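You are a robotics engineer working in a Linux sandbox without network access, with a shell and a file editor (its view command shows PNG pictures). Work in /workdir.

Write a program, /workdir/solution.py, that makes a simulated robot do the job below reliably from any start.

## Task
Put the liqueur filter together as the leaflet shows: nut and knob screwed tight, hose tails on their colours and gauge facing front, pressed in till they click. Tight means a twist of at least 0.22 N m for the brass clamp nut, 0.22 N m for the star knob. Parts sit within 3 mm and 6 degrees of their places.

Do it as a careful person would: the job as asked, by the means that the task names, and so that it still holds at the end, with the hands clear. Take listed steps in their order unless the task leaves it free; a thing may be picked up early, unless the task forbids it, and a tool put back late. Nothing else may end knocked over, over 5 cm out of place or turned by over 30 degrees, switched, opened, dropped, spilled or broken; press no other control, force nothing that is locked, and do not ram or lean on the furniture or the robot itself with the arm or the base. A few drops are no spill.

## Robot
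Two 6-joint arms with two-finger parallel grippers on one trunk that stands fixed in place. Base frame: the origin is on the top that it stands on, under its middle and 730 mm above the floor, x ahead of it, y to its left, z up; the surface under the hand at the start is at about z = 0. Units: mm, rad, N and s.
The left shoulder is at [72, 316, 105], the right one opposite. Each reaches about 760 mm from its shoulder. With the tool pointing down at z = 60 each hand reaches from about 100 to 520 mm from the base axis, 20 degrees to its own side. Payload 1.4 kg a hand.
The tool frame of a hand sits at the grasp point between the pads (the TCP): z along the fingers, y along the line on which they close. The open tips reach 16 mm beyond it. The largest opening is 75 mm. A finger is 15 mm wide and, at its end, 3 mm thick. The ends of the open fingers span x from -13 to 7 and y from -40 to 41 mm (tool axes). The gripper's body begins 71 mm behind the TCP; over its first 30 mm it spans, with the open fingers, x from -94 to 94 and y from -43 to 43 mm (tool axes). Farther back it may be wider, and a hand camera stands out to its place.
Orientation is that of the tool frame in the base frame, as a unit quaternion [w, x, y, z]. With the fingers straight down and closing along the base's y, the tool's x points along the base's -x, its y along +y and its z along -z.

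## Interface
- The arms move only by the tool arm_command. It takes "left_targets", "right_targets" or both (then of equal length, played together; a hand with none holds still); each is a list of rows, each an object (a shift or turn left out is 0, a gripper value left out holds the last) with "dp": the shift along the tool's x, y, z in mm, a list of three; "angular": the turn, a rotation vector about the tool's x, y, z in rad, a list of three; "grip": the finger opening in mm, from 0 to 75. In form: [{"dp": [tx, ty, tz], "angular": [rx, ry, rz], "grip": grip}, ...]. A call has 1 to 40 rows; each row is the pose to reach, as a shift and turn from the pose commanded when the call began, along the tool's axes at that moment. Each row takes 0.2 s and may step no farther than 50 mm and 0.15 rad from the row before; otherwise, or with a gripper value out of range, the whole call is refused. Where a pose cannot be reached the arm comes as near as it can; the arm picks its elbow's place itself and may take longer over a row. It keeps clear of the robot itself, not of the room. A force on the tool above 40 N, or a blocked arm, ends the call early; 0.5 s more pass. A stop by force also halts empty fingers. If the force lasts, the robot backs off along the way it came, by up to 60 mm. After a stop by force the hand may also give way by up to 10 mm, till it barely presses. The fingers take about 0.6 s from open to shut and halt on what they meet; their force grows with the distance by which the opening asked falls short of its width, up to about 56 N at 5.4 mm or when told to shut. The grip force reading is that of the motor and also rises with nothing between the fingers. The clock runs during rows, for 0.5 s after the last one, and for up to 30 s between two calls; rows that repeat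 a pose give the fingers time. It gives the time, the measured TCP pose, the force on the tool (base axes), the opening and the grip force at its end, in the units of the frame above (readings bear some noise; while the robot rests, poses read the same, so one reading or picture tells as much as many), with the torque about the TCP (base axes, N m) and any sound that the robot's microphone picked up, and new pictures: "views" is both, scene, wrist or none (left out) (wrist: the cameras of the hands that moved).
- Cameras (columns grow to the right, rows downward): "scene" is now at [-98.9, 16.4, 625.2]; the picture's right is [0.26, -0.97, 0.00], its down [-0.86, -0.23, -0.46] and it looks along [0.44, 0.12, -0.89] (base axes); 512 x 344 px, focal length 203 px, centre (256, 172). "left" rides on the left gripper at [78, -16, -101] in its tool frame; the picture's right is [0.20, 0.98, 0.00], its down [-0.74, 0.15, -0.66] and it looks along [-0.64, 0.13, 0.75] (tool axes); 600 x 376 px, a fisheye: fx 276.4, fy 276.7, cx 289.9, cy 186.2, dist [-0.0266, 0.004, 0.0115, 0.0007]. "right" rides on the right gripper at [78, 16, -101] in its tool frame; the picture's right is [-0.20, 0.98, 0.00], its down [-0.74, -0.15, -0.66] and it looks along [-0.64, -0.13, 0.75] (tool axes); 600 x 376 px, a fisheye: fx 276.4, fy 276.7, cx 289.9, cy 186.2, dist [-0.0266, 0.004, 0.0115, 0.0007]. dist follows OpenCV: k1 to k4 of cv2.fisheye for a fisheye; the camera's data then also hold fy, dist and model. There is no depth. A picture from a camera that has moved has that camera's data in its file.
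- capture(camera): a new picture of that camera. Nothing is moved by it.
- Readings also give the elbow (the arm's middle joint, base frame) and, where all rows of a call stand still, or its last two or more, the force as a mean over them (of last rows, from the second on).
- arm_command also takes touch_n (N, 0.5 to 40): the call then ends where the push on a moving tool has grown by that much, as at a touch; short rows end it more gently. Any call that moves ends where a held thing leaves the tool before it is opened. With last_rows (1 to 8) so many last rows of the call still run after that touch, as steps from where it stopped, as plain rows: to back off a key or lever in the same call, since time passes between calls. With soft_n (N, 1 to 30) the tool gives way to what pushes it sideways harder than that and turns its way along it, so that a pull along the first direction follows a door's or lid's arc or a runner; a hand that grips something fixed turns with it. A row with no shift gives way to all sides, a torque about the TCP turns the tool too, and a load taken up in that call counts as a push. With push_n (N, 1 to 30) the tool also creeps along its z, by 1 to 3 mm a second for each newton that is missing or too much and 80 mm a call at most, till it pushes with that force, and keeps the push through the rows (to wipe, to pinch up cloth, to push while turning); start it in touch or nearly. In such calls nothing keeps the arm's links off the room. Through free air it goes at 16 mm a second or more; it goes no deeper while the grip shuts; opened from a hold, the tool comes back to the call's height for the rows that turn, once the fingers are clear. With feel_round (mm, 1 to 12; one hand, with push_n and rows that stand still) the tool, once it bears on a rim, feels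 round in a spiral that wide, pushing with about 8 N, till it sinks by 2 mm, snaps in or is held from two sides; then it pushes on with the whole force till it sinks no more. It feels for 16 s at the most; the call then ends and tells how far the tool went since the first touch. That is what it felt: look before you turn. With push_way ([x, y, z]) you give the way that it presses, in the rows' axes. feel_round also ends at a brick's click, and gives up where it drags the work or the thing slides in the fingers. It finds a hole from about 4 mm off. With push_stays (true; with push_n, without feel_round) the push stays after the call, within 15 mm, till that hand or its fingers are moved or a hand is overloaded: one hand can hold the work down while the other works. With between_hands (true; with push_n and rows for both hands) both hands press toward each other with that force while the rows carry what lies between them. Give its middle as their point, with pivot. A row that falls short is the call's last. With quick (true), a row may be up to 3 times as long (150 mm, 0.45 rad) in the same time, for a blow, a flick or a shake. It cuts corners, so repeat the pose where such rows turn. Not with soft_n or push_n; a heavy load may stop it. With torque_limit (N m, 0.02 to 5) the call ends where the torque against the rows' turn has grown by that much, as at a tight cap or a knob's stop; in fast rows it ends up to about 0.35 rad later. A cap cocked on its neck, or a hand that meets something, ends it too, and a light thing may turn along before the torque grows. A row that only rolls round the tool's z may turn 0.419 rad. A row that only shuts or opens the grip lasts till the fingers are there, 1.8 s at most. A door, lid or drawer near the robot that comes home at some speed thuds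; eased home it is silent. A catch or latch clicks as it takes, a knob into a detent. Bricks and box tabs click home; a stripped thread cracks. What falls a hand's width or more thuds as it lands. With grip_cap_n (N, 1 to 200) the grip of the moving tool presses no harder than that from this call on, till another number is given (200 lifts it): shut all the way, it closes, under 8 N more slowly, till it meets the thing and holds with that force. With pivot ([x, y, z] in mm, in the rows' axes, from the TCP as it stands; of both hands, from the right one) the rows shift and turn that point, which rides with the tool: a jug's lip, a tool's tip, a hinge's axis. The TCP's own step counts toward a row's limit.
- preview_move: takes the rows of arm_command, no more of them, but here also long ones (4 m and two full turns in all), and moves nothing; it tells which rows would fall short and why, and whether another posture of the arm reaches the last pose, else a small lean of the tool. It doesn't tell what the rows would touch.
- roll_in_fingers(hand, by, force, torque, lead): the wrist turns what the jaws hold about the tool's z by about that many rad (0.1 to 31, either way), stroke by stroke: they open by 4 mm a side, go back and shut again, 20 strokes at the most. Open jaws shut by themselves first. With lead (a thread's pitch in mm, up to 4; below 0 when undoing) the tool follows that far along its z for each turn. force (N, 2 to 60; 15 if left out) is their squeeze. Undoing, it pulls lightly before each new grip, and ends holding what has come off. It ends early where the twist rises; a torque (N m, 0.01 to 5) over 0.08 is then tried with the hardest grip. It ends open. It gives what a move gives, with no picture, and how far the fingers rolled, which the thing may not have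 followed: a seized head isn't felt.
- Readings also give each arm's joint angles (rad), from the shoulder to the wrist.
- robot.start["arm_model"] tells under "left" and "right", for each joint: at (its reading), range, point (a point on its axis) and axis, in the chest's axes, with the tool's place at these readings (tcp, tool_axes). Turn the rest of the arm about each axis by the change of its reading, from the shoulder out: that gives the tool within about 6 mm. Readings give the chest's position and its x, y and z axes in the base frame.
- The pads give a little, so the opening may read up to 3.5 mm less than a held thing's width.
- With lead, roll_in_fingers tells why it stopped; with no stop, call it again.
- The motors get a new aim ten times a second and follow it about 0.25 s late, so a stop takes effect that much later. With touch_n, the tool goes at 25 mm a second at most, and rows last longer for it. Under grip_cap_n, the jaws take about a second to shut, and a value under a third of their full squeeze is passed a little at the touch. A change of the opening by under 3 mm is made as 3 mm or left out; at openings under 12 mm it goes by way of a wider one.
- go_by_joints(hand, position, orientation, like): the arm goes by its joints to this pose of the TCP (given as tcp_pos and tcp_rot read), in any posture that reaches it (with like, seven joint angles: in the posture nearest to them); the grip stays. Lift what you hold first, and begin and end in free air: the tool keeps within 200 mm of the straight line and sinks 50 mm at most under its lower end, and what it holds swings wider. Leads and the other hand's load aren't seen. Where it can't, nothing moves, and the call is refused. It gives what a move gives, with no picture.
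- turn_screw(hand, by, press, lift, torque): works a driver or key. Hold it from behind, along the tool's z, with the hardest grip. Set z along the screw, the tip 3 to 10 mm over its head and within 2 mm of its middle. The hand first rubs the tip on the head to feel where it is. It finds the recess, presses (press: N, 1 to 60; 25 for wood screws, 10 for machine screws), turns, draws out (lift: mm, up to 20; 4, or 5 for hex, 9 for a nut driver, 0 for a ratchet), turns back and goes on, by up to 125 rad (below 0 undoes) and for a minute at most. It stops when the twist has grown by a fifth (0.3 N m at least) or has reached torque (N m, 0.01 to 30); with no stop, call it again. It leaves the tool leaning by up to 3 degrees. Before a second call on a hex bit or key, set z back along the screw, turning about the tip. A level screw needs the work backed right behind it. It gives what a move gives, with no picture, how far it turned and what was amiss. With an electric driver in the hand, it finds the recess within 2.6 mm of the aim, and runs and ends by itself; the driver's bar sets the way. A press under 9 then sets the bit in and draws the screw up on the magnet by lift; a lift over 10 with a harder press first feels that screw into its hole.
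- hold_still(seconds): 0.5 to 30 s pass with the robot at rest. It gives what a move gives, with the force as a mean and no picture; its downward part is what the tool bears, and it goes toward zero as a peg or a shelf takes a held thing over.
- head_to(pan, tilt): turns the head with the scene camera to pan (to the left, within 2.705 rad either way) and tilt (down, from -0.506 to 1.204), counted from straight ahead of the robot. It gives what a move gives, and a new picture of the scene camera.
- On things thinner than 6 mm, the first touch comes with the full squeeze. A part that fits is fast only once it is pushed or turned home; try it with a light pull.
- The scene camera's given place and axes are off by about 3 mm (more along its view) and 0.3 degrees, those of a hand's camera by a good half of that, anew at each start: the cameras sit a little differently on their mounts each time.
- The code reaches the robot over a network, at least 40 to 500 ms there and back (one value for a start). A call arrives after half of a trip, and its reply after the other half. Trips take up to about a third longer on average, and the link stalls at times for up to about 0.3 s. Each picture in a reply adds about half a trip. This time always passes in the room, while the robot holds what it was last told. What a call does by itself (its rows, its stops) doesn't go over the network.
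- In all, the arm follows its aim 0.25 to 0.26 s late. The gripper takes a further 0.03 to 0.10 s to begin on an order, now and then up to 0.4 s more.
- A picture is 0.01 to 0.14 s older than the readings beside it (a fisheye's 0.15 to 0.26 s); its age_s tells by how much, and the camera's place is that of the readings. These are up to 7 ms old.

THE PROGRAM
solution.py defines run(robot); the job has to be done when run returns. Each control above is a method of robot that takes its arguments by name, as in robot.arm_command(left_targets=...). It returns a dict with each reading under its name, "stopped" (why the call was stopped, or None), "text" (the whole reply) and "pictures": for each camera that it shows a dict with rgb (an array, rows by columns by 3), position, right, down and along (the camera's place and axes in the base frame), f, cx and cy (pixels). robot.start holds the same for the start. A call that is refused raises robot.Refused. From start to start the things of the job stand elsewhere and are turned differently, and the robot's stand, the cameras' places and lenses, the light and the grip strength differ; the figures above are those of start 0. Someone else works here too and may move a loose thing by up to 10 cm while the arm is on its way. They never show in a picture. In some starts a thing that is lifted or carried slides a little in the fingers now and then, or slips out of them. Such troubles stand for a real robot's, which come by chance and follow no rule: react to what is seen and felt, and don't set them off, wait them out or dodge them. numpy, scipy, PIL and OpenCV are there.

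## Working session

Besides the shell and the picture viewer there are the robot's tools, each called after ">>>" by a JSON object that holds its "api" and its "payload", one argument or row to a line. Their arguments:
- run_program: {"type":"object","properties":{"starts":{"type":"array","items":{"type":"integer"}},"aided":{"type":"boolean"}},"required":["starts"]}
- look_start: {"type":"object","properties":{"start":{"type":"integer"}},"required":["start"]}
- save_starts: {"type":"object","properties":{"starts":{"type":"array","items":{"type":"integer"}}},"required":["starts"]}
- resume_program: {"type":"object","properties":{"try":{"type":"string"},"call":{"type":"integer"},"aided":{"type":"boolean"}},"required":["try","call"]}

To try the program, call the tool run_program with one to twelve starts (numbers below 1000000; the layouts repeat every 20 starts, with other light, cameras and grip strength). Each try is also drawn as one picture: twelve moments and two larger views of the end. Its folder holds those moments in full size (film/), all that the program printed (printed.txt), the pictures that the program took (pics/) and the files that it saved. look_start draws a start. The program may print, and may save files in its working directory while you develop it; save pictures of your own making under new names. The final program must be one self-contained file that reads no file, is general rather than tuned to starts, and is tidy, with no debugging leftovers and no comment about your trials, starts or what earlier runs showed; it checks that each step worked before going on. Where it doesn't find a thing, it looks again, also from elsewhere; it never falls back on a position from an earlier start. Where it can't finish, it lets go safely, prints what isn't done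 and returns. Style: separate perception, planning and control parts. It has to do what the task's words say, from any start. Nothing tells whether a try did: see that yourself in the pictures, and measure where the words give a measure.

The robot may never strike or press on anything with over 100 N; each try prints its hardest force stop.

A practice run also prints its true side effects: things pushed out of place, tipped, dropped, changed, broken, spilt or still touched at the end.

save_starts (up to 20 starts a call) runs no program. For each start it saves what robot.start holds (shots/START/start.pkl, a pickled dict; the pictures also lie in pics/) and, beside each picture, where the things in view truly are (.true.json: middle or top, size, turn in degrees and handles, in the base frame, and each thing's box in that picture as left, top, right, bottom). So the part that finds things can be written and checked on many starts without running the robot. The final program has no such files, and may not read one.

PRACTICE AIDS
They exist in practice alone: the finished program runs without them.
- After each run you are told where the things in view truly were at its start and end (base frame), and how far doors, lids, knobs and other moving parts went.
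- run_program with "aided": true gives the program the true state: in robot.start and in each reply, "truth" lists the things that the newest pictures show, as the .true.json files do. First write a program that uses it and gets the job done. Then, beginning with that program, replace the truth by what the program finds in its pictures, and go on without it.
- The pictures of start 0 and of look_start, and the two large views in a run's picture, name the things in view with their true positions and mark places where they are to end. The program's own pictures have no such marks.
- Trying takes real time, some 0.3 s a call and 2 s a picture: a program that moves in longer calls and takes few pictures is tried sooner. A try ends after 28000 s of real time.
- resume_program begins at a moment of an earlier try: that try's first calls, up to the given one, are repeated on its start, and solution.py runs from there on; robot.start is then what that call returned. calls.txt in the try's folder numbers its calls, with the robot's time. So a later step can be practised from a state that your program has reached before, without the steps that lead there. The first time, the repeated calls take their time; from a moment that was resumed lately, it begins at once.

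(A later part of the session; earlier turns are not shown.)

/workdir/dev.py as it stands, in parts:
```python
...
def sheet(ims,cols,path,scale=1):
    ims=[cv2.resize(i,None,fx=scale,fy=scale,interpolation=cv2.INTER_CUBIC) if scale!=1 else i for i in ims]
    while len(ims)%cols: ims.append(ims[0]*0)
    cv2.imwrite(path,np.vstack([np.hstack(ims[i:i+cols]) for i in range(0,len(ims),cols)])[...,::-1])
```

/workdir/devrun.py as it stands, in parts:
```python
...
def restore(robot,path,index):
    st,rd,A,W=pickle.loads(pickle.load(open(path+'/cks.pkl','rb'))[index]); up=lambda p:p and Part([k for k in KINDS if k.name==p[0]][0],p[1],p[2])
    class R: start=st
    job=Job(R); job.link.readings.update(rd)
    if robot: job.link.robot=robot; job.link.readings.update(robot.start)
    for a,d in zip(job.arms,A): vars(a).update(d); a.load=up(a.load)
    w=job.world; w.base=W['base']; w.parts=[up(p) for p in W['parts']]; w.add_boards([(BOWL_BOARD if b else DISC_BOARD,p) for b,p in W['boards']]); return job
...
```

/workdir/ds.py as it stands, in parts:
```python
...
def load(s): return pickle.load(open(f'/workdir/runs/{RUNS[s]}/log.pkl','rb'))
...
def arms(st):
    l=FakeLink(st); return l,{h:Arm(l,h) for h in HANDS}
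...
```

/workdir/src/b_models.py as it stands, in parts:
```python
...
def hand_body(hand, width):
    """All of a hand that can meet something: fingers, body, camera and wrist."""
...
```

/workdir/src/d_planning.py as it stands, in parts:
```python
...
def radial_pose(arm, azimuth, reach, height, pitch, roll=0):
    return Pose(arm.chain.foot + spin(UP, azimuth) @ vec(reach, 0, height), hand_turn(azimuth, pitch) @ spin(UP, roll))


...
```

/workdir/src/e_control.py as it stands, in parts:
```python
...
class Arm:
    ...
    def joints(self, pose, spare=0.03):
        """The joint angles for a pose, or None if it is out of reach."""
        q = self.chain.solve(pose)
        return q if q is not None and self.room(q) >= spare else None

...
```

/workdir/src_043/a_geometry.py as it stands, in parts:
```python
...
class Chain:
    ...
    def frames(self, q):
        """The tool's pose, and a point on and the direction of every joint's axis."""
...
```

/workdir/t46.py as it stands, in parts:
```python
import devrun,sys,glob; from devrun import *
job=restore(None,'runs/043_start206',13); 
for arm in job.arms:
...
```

>>> {"api": "run_program", "payload": {
  "starts": [211,212,214,215,217,218],
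  "aided": true
}}

```text
start 211: the program ran to its end; ended at 1130 s after 358 calls; force stops 1, the hardest at 61 N; side effects: none; picture: runs/044_start211/film.png
truly, at the start (base frame, mm): filter base middle [340.0, -11.0, 81.0], turned 19.0 degrees; drain disc middle [417.0, 409.0, 12.0], turned -117.0 degrees; filter pad middle [327.0, 371.0, 18.0], turned 83.0 degrees; drain disc middle [389.0, 272.0, 13.0], turned 83.0 degrees; filter pad middle [315.0, 282.0, 18.0], turned 83.0 degrees; drain disc middle [378.0, 183.0, 13.0], turned 83.0 degrees; filter pad middle [304.0, 192.0, 18.0], turned 83.0 degrees; bowl seal middle [362.0, -233.0, 19.0], turned 87.0 degrees; filter bowl middle [372.0, -414.0, 60.0], turned -97.0 degrees; brass clamp nut middle [226.0, 290.0, 15.0], turned -15.0 degrees; star knob middle [229.0, 202.0, 21.0], turned 83.0 degrees; blue hose tail middle [248.0, -219.0, 33.0], turned -93.0 degrees; yellow hose tail middle [244.0, -288.0, 33.0], turned -93.0 degrees; pressure gauge middle [240.0, -358.0, 44.0], turned -93.0 degrees; bowl board middle [329.0, -293.0, 10.0], turned -93.0 degrees; disc board middle [315.0, 282.0, 11.0], turned -97.0 degrees
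truly, at the end (base frame, mm): filter base middle [242.0, -45.0, 81.0], turned 13.0 degrees; drain disc middle [243.0, -45.0, 85.0], turned 97.0 degrees; drain disc middle [242.0, -44.0, 57.0], turned 14.0 degrees; filter pad middle [196.0, 8.0, 26.0], turned -137.0 degrees; drain disc middle [129.0, 406.0, 5.0], turned -7.0 degrees; bowl seal middle [242.0, -45.0, 43.0], turned 84.0 degrees; filter bowl middle [372.0, -414.0, 60.0], turned -97.0 degrees; brass clamp nut middle [226.0, 290.0, 15.0], turned -15.0 degrees; star knob middle [229.0, 202.0, 21.0], turned 83.0 degrees; blue hose tail middle [248.0, -219.0, 33.0], turned -93.0 degrees; yellow hose tail middle [244.0, -288.0, 33.0], turned -93.0 degrees; pressure gauge middle [240.0, -358.0, 44.0], turned -93.0 degrees; bowl board middle [329.0, -293.0, 10.0], turned -93.0 degrees; disc board middle [315.0, 281.0, 11.0], turned -97.0 degrees; lemon print tea towel middle [580.0, 403.0, 18.0], its own corners [[672.0, 422.0, 1.0], [542.0, 514.0, 1.0], [521.0, 262.0, 1.0], [719.0, 391.0, 1.0]], 31% lying open; folded blue t-shirt middle [333.0, 830.0, 10.0], turned -91.0 degrees
FAILED stack filter pad 3 cpu 165

start 212: the program ran to its end; ended at 2136 s after 620 calls; force stops 2, the hardest at 40 N; side effects: none; picture: runs/044_start212/film.png
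truly, at the start (base frame, mm): filter base middle [291.0, 104.0, 81.0], turned -77.0 degrees; drain disc middle [346.0, 524.0, 12.0], turned 87.0 degrees; filter pad middle [269.0, 472.0, 18.0], turned 91.0 degrees; drain disc middle [345.0, 383.0, 13.0], turned 91.0 degrees; filter pad middle [270.0, 382.0, 18.0], turned 91.0 degrees; drain disc middle [346.0, 293.0, 13.0], turned 91.0 degrees; filter pad middle [271.0, 292.0, 18.0], turned 91.0 degrees; drain disc middle [170.0, 509.0, 13.0], turned -26.0 degrees; bowl seal middle [343.0, -126.0, 19.0], turned 91.0 degrees; filter bowl middle [419.0, -291.0, 60.0], turned -117.0 degrees; brass clamp nut middle [195.0, 382.0, 15.0], turned 91.0 degrees; star knob middle [190.0, 277.0, 21.0], turned 20.0 degrees; blue hose tail middle [228.0, -120.0, 33.0], turned -89.0 degrees; yellow hose tail middle [229.0, -190.0, 33.0], turned -89.0 degrees; pressure gauge middle [230.0, -260.0, 44.0], turned -89.0 degrees; bowl board middle [314.0, -189.0, 10.0], turned -89.0 degrees
truly, at the end (base frame, mm): filter base middle [310.0, 95.0, 81.0], turned -76.0 degrees; drain disc middle [311.0, 95.0, 99.0], turned -45.0 degrees; filter pad middle [310.0, 96.0, 78.0], turned -2.0 degrees; drain disc middle [310.0, 95.0, 85.0], turned 27.0 degrees; filter pad middle [311.0, 95.0, 92.0], turned 49.0 degrees; drain disc middle [311.0, 95.0, 71.0], turned 45.0 degrees; filter pad middle [310.0, 95.0, 64.0], turned -151.0 degrees; drain disc middle [310.0, 95.0, 57.0], turned -86.0 degrees; bowl seal middle [311.0, 96.0, 42.0], turned 102.0 degrees; filter bowl middle [310.0, 94.0, 97.0], turned -54.0 degrees; brass clamp nut middle [310.0, 95.0, 111.0], turned -40.0 degrees; star knob middle [310.0, 95.0, 163.0], turned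 -72.0 degrees; blue hose tail middle [267.0, 167.0, 53.0], turned 15.0 degrees; yellow hose tail middle [306.0, 12.0, 53.0], turned 165.0 degrees; pressure gauge middle [318.0, 180.0, 64.0], turned -75.0 degrees; disc board middle [270.0, 382.0, 11.0], turned -89.0 degrees
done cpu 320

start 214: the program ran to its end; ended at 1490 s after 431 calls; force stops 0; side effects: none; picture: runs/044_start214/film.png
truly, at the start (base frame, mm): filter base middle [360.0, -14.0, 81.0], turned -87.0 degrees; drain disc middle [436.0, 375.0, 13.0], turned 3.0 degrees; filter pad middle [337.0, 372.0, 18.0], turned 92.0 degrees; drain disc middle [415.0, 285.0, 13.0], turned 92.0 degrees; filter pad middle [341.0, 282.0, 18.0], turned 92.0 degrees; drain disc middle [429.0, 202.0, 13.0], turned 86.0 degrees; filter pad middle [344.0, 192.0, 18.0], turned 92.0 degrees; drain disc middle [241.0, 418.0, 12.0], turned -150.0 degrees; bowl seal middle [378.0, -223.0, 19.0], turned 89.0 degrees; filter bowl middle [440.0, -402.0, 60.0], turned -37.0 degrees; brass clamp nut middle [266.0, 279.0, 15.0], turned 92.0 degrees; star knob middle [274.0, 203.0, 21.0], turned 86.0 degrees; blue hose tail middle [263.0, -214.0, 33.0], turned -91.0 degrees; yellow hose tail middle [262.0, -284.0, 33.0], turned -91.0 degrees; pressure gauge middle [261.0, -354.0, 44.0], turned -91.0 degrees; disc board middle [341.0, 282.0, 11.0], turned -88.0 degrees
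truly, at the end (base frame, mm): filter base middle [173.0, -13.0, 81.0], turned -88.0 degrees; drain disc middle [174.0, -13.0, 57.0], turned -40.0 degrees; drain disc middle [174.0, -13.0, 85.0], turned 17.0 degrees; filter pad middle [173.0, -12.0, 78.0], turned 17.0 degrees; drain disc middle [173.0, -12.0, 71.0], turned 27.0 degrees; drain disc middle [173.0, -12.0, 99.0], turned 38.0 degrees; bowl seal middle [173.0, -13.0, 42.0], turned 89.0 degrees; filter bowl middle [173.0, -12.0, 97.0], turned 54.0 degrees; brass clamp nut middle [173.0, -13.0, 111.0], turned -16.0 degrees; star knob middle [173.0, -13.0, 163.0], turned 33.0 degrees; blue hose tail middle [147.0, 66.0, 53.0], turned 1.0 degrees; yellow hose tail middle [151.0, -93.0, 54.0], turned -59.0 degrees; pressure gauge middle [199.0, 68.0, 64.0], turned -88.0 degrees; bowl board middle [347.0, -285.0, 10.0], turned -91.0 degrees; disc board middle [340.0, 282.0, 11.0], turned -88.0 degrees; lemon print tea towel middle [580.0, 403.0, 18.0], its own corners [[672.0, 422.0, 1.0], [542.0, 514.0, 1.0], [521.0, 262.0, 1.0], [719.0, 391.0, 1.0]], 31% lying open
done cpu 156

start 215: the program ran to its end; ended at 1513 s after 444 calls; force stops 0; side effects: none; picture: runs/044_start215/film.png
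truly, at the start (base frame, mm): filter base middle [308.0, -175.0, 81.0], turned 176.0 degrees; drain disc middle [366.0, 228.0, 13.0], turned 52.0 degrees; filter pad middle [276.0, 229.0, 18.0], turned 90.0 degrees; drain disc middle [351.0, 139.0, 13.0], turned 90.0 degrees; filter pad middle [276.0, 139.0, 18.0], turned 90.0 degrees; drain disc middle [347.0, 17.0, 13.0], turned 179.0 degrees; filter pad middle [276.0, 49.0, 18.0], turned 90.0 degrees; drain disc middle [37.0, 114.0, 5.0], turned 57.0 degrees; bowl seal middle [329.0, -371.0, 19.0], turned 93.0 degrees; filter bowl middle [427.0, -505.0, 60.0], turned 27.0 degrees; brass clamp nut middle [201.0, 139.0, 15.0], turned 90.0 degrees; star knob middle [186.0, 66.0, 21.0], turned 73.0 degrees; blue hose tail middle [214.0, -370.0, 33.0], turned -87.0 degrees; yellow hose tail middle [218.0, -440.0, 33.0], turned -87.0 degrees; pressure gauge middle [221.0, -510.0, 44.0], turned -87.0 degrees; lemon print tea towel middle [530.0, 253.0, 18.0], its own corners [[622.0, 272.0, 1.0], [492.0, 364.0, 1.0], [471.0, 112.0, 1.0], [669.0, 241.0, 1.0]], 31% lying open
truly, at the end (base frame, mm): filter base middle [257.0, -130.0, 81.0], turned 178.0 degrees; drain disc middle [257.0, -130.0, 99.0], turned -69.0 degrees; bowl seal middle [257.0, -129.0, 42.0], turned 166.0 degrees; filter bowl middle [256.0, -129.0, 97.0], turned 128.0 degrees; brass clamp nut middle [257.0, -130.0, 111.0], turned 45.0 degrees; star knob middle [257.0, -130.0, 163.0], turned 60.0 degrees; blue hose tail middle [338.0, -110.0, 53.0], turned 16.0 degrees; yellow hose tail middle [178.0, -103.0, 53.0], turned 76.0 degrees; bowl board middle [303.0, -435.0, 10.0], turned -87.0 degrees; folded blue t-shirt middle [284.0, 678.0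, 52.0], turned -90.0 degrees; folded blue t-shirt middle [285.0, 673.0, 31.0], turned -89.0 degrees; folded blue t-shirt middle [283.0, 680.0, 10.0], turned -91.0 degrees; terracotta tile middle [90.0, 688.0, 5.0], turned -90.0 degrees; disc board middle [276.0, 139.0, 11.0], turned -90.0 degrees; lemon print tea towel middle [530.0, 253.0, 18.0], its own corners [[622.0, 272.0, 1.0], [492.0, 364.0, 1.0], [471.0, 112.0, 1.0], [669.0, 241.0, 1.0]], 31% lying open
done cpu 181

start 217: the program ran to its end; ended at 1542 s after 407 calls; force stops 0; side effects: none; picture: runs/044_start217/film.png
truly, at the start (base frame, mm): filter base middle [291.0, 148.0, 81.0], turned 136.0 degrees; drain disc middle [367.0, 553.0, 13.0], turned -77.0 degrees; filter pad middle [276.0, 529.0, 18.0], turned 90.0 degrees; drain disc middle [351.0, 439.0, 13.0], turned 90.0 degrees; filter pad middle [276.0, 439.0, 18.0], turned 90.0 degrees; drain disc middle [351.0, 349.0, 13.0], turned 90.0 degrees; filter pad middle [276.0, 349.0, 18.0], turned 90.0 degrees; drain disc middle [8.0, 428.0, 5.0], turned -96.0 degrees; bowl seal middle [311.0, -70.0, 19.0], turned 87.0 degrees; filter bowl middle [341.0, -258.0, 60.0], turned -123.0 degrees; brass clamp nut middle [201.0, 439.0, 15.0], turned 90.0 degrees; star knob middle [182.0, 324.0, 21.0], turned 90.0 degrees; blue hose tail middle [196.0, -58.0, 33.0], turned -93.0 degrees; yellow hose tail middle [193.0, -128.0, 33.0], turned -93.0 degrees; pressure gauge middle [190.0, -197.0, 44.0], turned -93.0 degrees; disc board middle [276.0, 439.0, 11.0], turned -90.0 degrees
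truly, at the end (base frame, mm): filter base middle [275.0, 147.0, 81.0], turned 137.0 degrees; drain disc middle [275.0, 148.0, 71.0], turned -143.0 degrees; filter pad middle [274.0, 148.0, 64.0], turned 15.0 degrees; drain disc middle [275.0, 147.0, 57.0], turned 40.0 degrees; filter pad middle [275.0, 147.0, 78.0], turned 39.0 degrees; drain disc middle [275.0, 147.0, 85.0], turned 79.0 degrees; filter pad middle [275.0, 147.0, 92.0], turned 67.0 degrees; drain disc middle [274.0, 146.0, 99.0], turned -156.0 degrees; bowl seal middle [274.0, 147.0, 43.0], turned 103.0 degrees; filter bowl middle [451.0, -66.0, 39.0], turned -155.0 degrees; brass clamp nut middle [275.0, 147.0, 111.0], turned -11.0 degrees; star knob middle [182.0, 324.0, 21.0], turned 90.0 degrees; blue hose tail middle [196.0, -58.0, 33.0], turned -93.0 degrees; yellow hose tail middle [193.0, -128.0, 33.0], turned -93.0 degrees; pressure gauge middle [190.0, -198.0, 44.0], turned -93.0 degrees; disc board middle [276.0, 439.0, 11.0], turned -90.0 degrees
FAILED put on the bowl cpu 219

start 218: the program ran to its end; ended at 2288 s after 617 calls; force stops 0; side effects: none; picture: runs/044_start218/film.png
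truly, at the start (base frame, mm): filter base middle [348.0, -39.0, 81.0], turned -90.0 degrees; drain disc middle [409.0, 326.0, 13.0], turned 90.0 degrees; filter pad middle [334.0, 326.0, 18.0], turned 90.0 degrees; drain disc middle [409.0, 236.0, 13.0], turned 90.0 degrees; filter pad middle [334.0, 236.0, 18.0], turned 90.0 degrees; drain disc middle [406.0, 138.0, 13.0], turned -90.0 degrees; filter pad middle [335.0, 146.0, 18.0], turned 90.0 degrees; drain disc middle [174.0, 232.0, 5.0], turned -113.0 degrees; bowl seal middle [383.0, -269.0, 19.0], turned 90.0 degrees; filter bowl middle [456.0, -431.0, 60.0], turned 19.0 degrees; brass clamp nut middle [259.0, 235.0, 15.0], turned 90.0 degrees; star knob middle [260.0, 145.0, 21.0], turned 90.0 degrees; blue hose tail middle [280.0, -194.0, 13.0], turned 14.0 degrees; yellow hose tail middle [268.0, -331.0, 33.0], turned -90.0 degrees; pressure gauge middle [268.0, -401.0, 44.0], turned -90.0 degrees; bowl board middle [353.0, -331.0, 10.0], turned -90.0 degrees
truly, at the end (base frame, mm): filter base middle [348.0, -39.0, 81.0], turned -90.0 degrees; drain disc middle [349.0, -40.0, 89.0], turned 46.0 degrees; drain disc middle [349.0, -40.0, 75.0], turned 67.0 degrees; drain disc middle [406.0, 138.0, 13.0], turned -90.0 degrees; drain disc middle [349.0, -39.0, 57.0], turned 82.0 degrees; bowl seal middle [348.0, -40.0, 43.0], turned 118.0 degrees; filter bowl middle [456.0, -431.0, 60.0], turned 19.0 degrees; brass clamp nut middle [259.0, 235.0, 15.0], turned 90.0 degrees; star knob middle [260.0, 145.0, 21.0], turned 90.0 degrees; blue hose tail middle [280.0, -194.0, 13.0], turned 14.0 degrees; yellow hose tail middle [268.0, -331.0, 33.0], turned -90.0 degrees; pressure gauge middle [268.0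, -401.0, 44.0], turned -90.0 degrees; bowl board middle [353.0, -331.0, 10.0], turned -90.0 degrees; disc board middle [334.0, 236.0, 11.0], turned -90.0 degrees; folded blue t-shirt middle [334.0, 778.0, 52.0], turned -90.0 degrees; folded blue t-shirt middle [335.0, 773.0, 31.0], turned -89.0 degrees
FAILED stack filter pad 3 cpu 239
```

```bash
cd /workdir && cat > lg.sh <<'E'
#!/bin/bash
# lg.sh RUN : summary of troubles (repeats folded)
for d in /workdir/runs/$1_start*; do echo "== $(basename $d) $(tail -1 $d/printed.txt) $(grep END $d/log.txt)"; grep -E "TROUBLE|CRASH|STOPPED|Error" $d/log.txt | sed 's/; the commanded.*//; s/stopped in row//; s/TROUBLE //' | uniq -c -f1 | sed 's/^ *1  */ /; s/^ *\([0-9]\)  */ x\1 /' | cut -c1-${2:-130} | head -${3:-14}; done
E
./lg.sh 044 140 22
```

```text
== 044_start211 FAILED stack filter pad 3 cpu 165  1124 END t=1124.3
 266 STOPPED  11 (left hand): the force on the tool passed its limit at 61 N (the readings are from after the stop)
 409 STOPPED  13 (left hand): the held thing left the tool
 410 stack filter pad 2 the left arm was stopped on its way
 488 STOPPED  7 (right hand): the arm was blocked
 489 stack filter pad 2 the right arm was stopped on its way
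 673 STOPPED  9 (right hand): the arm was blocked
 674 stack filter pad 3 the right arm was stopped on its way
 733 STOPPED  12 (right hand): the arm was blocked
 734 stack filter pad 3 the right arm was stopped on its way
 793 STOPPED  12 (right hand): the arm was blocked
 794 stack filter pad 3 the right arm was stopped on its way
 854 STOPPED  8 (right hand): the arm was blocked (forearm on something outside)
 854 stack filter pad 3 the right arm was stopped on its way
 914 STOPPED  9 (right hand): the arm was blocked
 915 stack filter pad 3 the right arm was stopped on its way
 979 STOPPED  8 (right hand): the arm was blocked
 980 stack filter pad 3 the right arm was stopped on its way
 1048 STOPPED  8 (right hand): the arm was blocked
 1048 stack filter pad 3 the right arm was stopped on its way
 1069 stack filter pad 3 the left arm was stopped on its way
 1123 STOPPED  7 (right hand): the arm was blocked
 1124 stack filter pad 3 the right arm was stopped on its way
== 044_start212 done cpu 320  2132 END t=2132.5
 116 STOPPED  4 (left hand): the force on the tool passed its limit at 40 N (the readings are from after the stop)
 147 STOPPED  6 (left hand): the force on the tool passed its limit at 40 N (the readings are from after the stop)
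 x2 975 put on the bowl the bowl caught on the rod
 1434 press in the gauge the camera does not find the gauge
 1724 press in the gauge the gauge did not enter its port
== 044_start214 done cpu 156  1486 END t=1486.4
 325 STOPPED  13 (left hand): the held thing left the tool
 561 STOPPED  22 (left hand): the held thing left the tool
== 044_start215 done cpu 181  1506 END t=1506.0
 307 STOPPED  18 (right hand): the held thing left the tool
 431 STOPPED  7 (right hand): the held thing left the tool
 928 put on the bowl something has moved the bowl
== 044_start217 FAILED put on the bowl cpu 219  1535 END t=1535.2
 333 stack drain disc 2 something has moved the drain disc
 609 stack drain disc 4 the drain disc did not come up with the hand
 612 stack drain disc 4 the left arm was stopped on its way
 x6 1045 put on the bowl the bowl caught on the rod
 1355 STOPPED  8 (right hand): the held thing left the tool
 1356 put on the bowl the right arm was stopped on its way
 1378 put on the bowl the camera does not find the bowl
 1535 put on the bowl the bowl is nowhere to be seen
== 044_start218 FAILED stack filter pad 3 cpu 239  2284 END t=2284.4
 312 stack filter pad 1 the rod does not show the filter pad
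 x9 919 stack filter pad 3 the filter pad is nowhere to be seen
```

```bash
cd /workdir && grep -E "^[0-9]+ (25[5-9]|26[0-9]|48[0-9]|67[0-4]|85[0-4]|106[5-9])\.[0-9] " runs/044_start211/trace.txt | cut -c1-260; grep -E "^ +(2[4-6][0-9]) " runs/044_start211/log.txt | cut -c1-130;  grep -E "boards" runs/044_start211/log.txt | cut -c1-250; echo; awk '/STEP 1 /{f=1} /STEP 2 /{f=0} f' runs/044_start212/log.txt | cut -c1-150
```

```text
70 255.0 arm_ l n25  -> p[244.7 -40.1 125.5] w56.4 g26 F[-1.5  2.7  2. ] T[-0.02, -0.01, -0.01]  
71 263.7 arm_ l n40  -> p[244.2 -38.2 107.6] w56.4 g26 F[-1.8  2.4  0.2] T[0.04, 0.03, 0.02]  
72 266.5 arm_ l n23  -> p[244.3 -39.   74.9] w55.4 g26 F[-0.5  0.8 -0.4] T[-0.05, -0.03, -0.04] stopped in row 11 (left hand): the force on the tool passed its limit at 61 N (the readings are from after the stop); the commanded pose is now the measured one {'s
73 267.4 go_b l n0  -> p[244.  -39.1  75. ] w55.4 g26 F[ 0.2 -0.3  0.1] T[-0.04, 0.01, -0.01]  {'stops so far': '1, the hardest at 61 N'}
74 268.2 arm_ l n1 {'grip_cap_n': 30.0} -> p[243.9 -39.1  74.9] w55.4 g26 F[-0.1  0.8  0.3] T[0.0, -0.01, 0.01]  {'stops so far': '1, the hardest at 61 N'}
75 269.4 arm_ l n1  -> p[243.8 -39.1  74.9] w70.3 g0 F[ 0.4 -0.1 -0.1] T[0.01, -0.03, -0.01]  {'stops so far': '1, the hardest at 61 N'}
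140 483.2 arm_ r n10  -> p[  83.  -455.1  252.8] w74.9 g0 F[-1.2 -0.4 -2.7] T[0.03, -0.04, 0.03]  {'stops so far': '1, the hardest at 61 N'}
141 486.2 arm_ r n12  -> p[ -64.5 -492.5  276.3] w74.9 g0 F[ 0.7  0.  -1.5] T[0.02, 0.03, 0.07]  {'stops so far': '1, the hardest at 61 N'}
142 488.2 arm_ r n10  -> p[ -69.2 -449.3  199.1] w74.9 g0 F[ 1.4 -0.3 -0.1] T[0.0, -0.05, -0.02] stopped in row 7 (right hand): the arm was blocked; the commanded pose is now the measured one {'the right forearm leant on something, up to 14 N': '', 'stops so f
143 489.1 go_b r n0  -> p[ -69.  -449.3  199. ] w74.9 g0 F[ 0.3 -0.7  0.6] T[0.0, -0.04, 0.01]  {'stops so far': '2, the hardest at 61 N'}
193 671.0 arm_ r n12  -> p[ -64.5 -494.3  273.9] w74.9 g0 F[ 1.2 -0.1 -1.2] T[0.01, -0.02, -0.04]  {'stops so far': '2, the hardest at 61 N'}
194 673.3 arm_ r n10  -> p[ -62.8 -430.4  197.1] w74.9 g0 F[ 0.5  0.4 -0.3] T[0.1, -0.03, -0.02] stopped in row 9 (right hand): the arm was blocked; the commanded pose is now the measured one {'the right forearm leant on something, up to 24 N': '', 'stops so f
195 674.2 go_b r n0  -> p[ -62.5 -430.5  197.1] w74.9 g0 F[ 0.2 -0.2 -0.1] T[0.0, -0.05, 0.02]  {'stops so far': '3, the hardest at 61 N'}
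255 851.4 arm_ r n12  -> p[ -65.1 -494.9  275.8] w74.9 g0 F[1.9 0.  1.9] T[0.05, -0.02, -0.05]  {'stops so far': '5, the hardest at 61 N'}
256 853.5 arm_ r n10  -> p[ -68.6 -446.8  202.5] w74.9 g0 F[0.3 0.6 0.1] T[0.06, -0.01, 0.04] stopped in row 8 (right hand): the arm was blocked (forearm on something outside); the commanded pose is now the measured one {'the right forearm leant on something, 
257 854.4 go_b r n0  -> p[ -68.4 -446.7  202.6] w74.9 g0 F[ 1.  -0.3 -0.9] T[-0.01, -0.02, -0.02]  {'stops so far': '6, the hardest at 61 N'}
334 1066.8 arm_ l n12  -> p[193.7 251.6 158.6] w74.9 g0 F[-1.5 -0.5  1. ] T[-0.02, -0.02, -0.02]  {'stops so far': '9, the hardest at 61 N'}
335 1067.9 arm_ l n7  -> p[186.7 249.2 153.6] w74.9 g0 F[ 1.4 -1.2  1.5] T[0.07, -0.03, 0.05]  {'left hand out of reach, approached as far as the arm can': 'row 1 (row 1: joint 4 at its end (1 is at the shoulder); short by 9.0 mm and 0.052 rad)', 'stops so far
336 1068.7 go_b l n0  -> p[186.9 249.2 153.5] w74.9 g0 F[ 0.1 -0.5 -0.1] T[0.0, 0.01, -0.03]  {'stops so far': '9, the hardest at 61 N'}
  240 load 0.83 0.85 [ 0.2  0.1 -0.4 -0.1  0.2  0.1] #37
  240 base 0.73 0.28 233 [ 1.4  0.   1.2 -0.2  0.6  0.4] #38
  245 load 0.79 0.85 [-0.3 -0.1  0.4  0.1 -0.1 -0.1] #39
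  245 base 0.76 0.30 253 [ 0.2 -0.6  0.9 -0.2  0.5  0.1] #40
  245 off [-0.7  1.1 -2.   0.3  0.4  0.1]
  245    TRUE lined drain disc [ -0.4  -1.9 172. ] tilt 1 yaw 8 [166.0, 177.0]
  249 load 0.79 0.85 [-0.   0.   0.1  0.  -0.  -0. ] #41
  249 down 95.90 -0.23 0.00 [-0.2, -0.8, -0.2]
  266 STOPPED stopped in row 11 (left hand): the force on the tool passed its limit at 61 N (the readings are from after the stop)
  268 load 0.63 0.85 [ 1.3 -0.1 -3.1  0.2  7.2 -0.9] #42
  268 down 3.15 6.66 7.27 [-0.1, 0.8, 0.3]
   62 boards [[(0.64, 316, 280), (0.53, 304, -288), (0.36, 340, 620)], [(0.77, 328, -292), (0.43, 340, 276), (0.37, 364, 628)]]
   82 boards [[(0.96, 312, 280), (0.72, 300, -292), (0.55, 324, 356)], [(0.95, 324, -292), (0.73, 340, 276), (0.34, 180, 624)]]

   70 STEP 1 draw the base near t=70.5
   70 spot [291.8 101.    0. ] -77.30 [ 30. -10.   0.] 2.45
  106 base 0.67 0.86 695 [ 0.5 -1.4  1.  -0.2  0.2  0.1] #18
  116 STOPPED stopped in row 4 (left hand): the force on the tool passed its limit at 40 N (the readings are from after the stop); the commanded pose 
  126 located 0.75 [293.8 104.7   0.1] -77.25
  126 spot [293.8 104.7   0. ] -77.25 [ 30. -10.   0.] 2.66
  133 base 0.67 0.85 689 [ 0.4 -5.8  0.9 -0.2  0.2  0.3] #19
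  147 STOPPED stopped in row 6 (left hand): the force on the tool passed its limit at 40 N (the readings are from after the stop); the commanded pose 
  158 located 0.77 [311.1  97.4   0. ] -75.69
  158 spot [311.1  97.4   0. ] -75.69 [10.  0.  0.] 0.42
```

View /workdir/runs/044_start211/film.png

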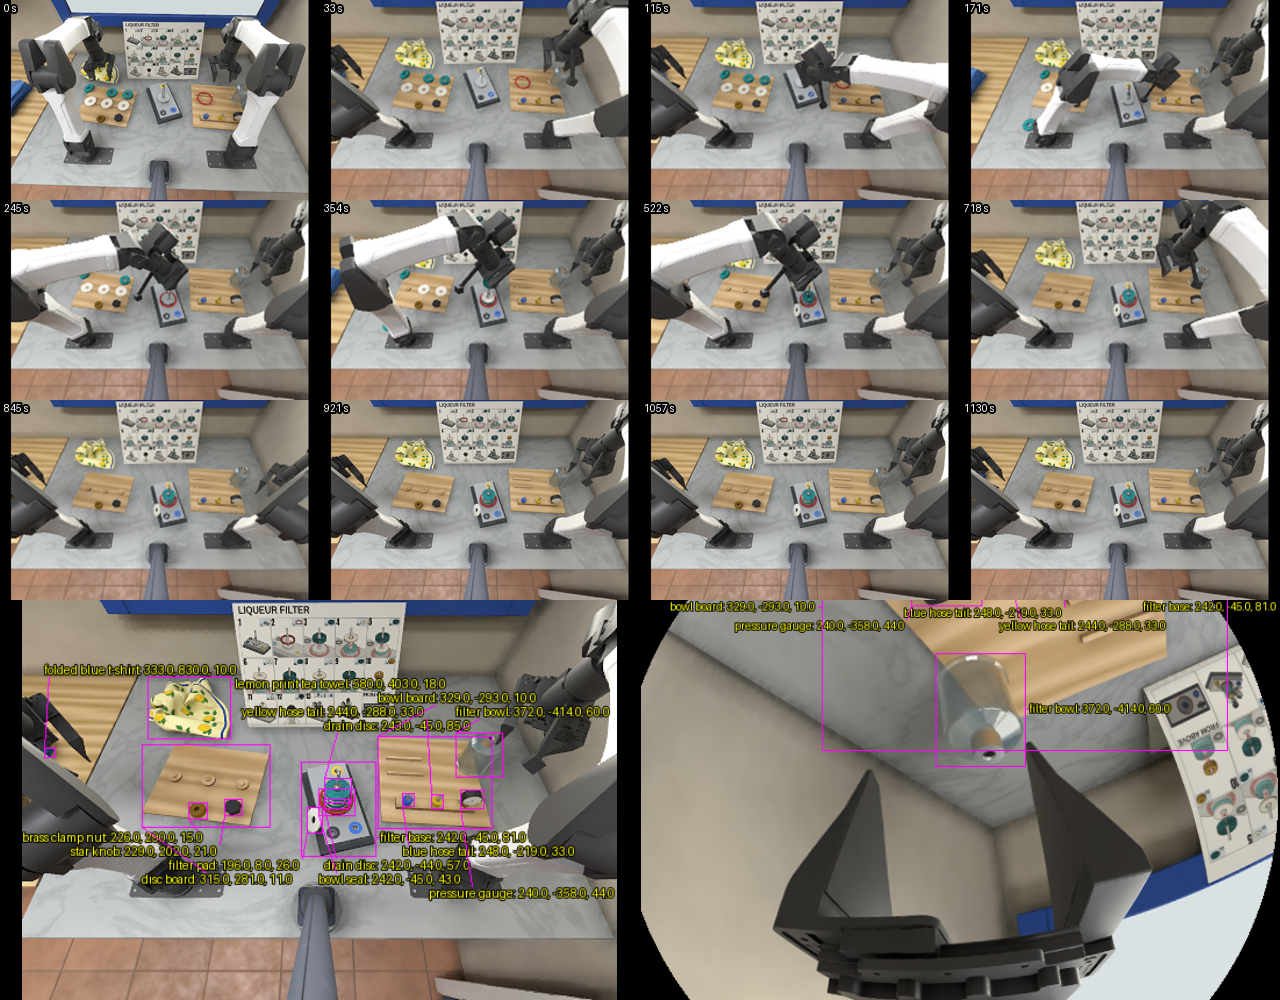

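```bash
cd /workdir && cat > t47.py <<'E'
import devrun,glob,json; from devrun import *
from dev import sheet
ims=[]
for d in ('043_start206','044_start211','044_start215','044_start218'):
    fs=sorted(glob.glob(f'runs/{d}/pics/*scene.json')); f=min(fs,key=lambda f:json.load(open(f))['along'][1]); ims.append(cv2.resize(cv2.imread(f.replace('.json','.png'))[...,::-1],None,fx=1.4,fy=1.4)); print(d,json.load(open(f))['along'],restore(None,'runs/'+d,2).world.wall)
sheet(ims,2,'v/a.png')
job=restore(None,'runs/044_start211',2); arm=job.arms[1]
for az in (-125,-139):
    q=arm.joints(radial_pose(arm,az,165,170,5)); t,j,_=arm.chain.frames(q); print(az,j[2:],t(hand_body('right',75).hull).min(0))
E
python3 t47.py
```

```text
043_start206 [0.4093, -0.2811, -0.868] -430.0
044_start211 [0.4958, -0.0007, -0.8685] -547.0
044_start215 [0.4036, -0.1325, -0.9053] -687.0
044_start218 [0.5249, -0.0479, -0.8498] -587.0
-125 [[  95.8  -246.43  357.18]
 [ -45.13 -447.95  413.21]
 [ -71.44 -485.37  342.98]
 [ -50.63 -455.78  304.31]] [-126.18 -539.19  153.45]
-139 [[ 106.31 -255.88  357.18]
 [ -79.19 -417.31  413.21]
 [-113.77 -447.26  342.98]
 [ -86.42 -423.58  304.31]] [-168.19 -501.59  153.45]
```

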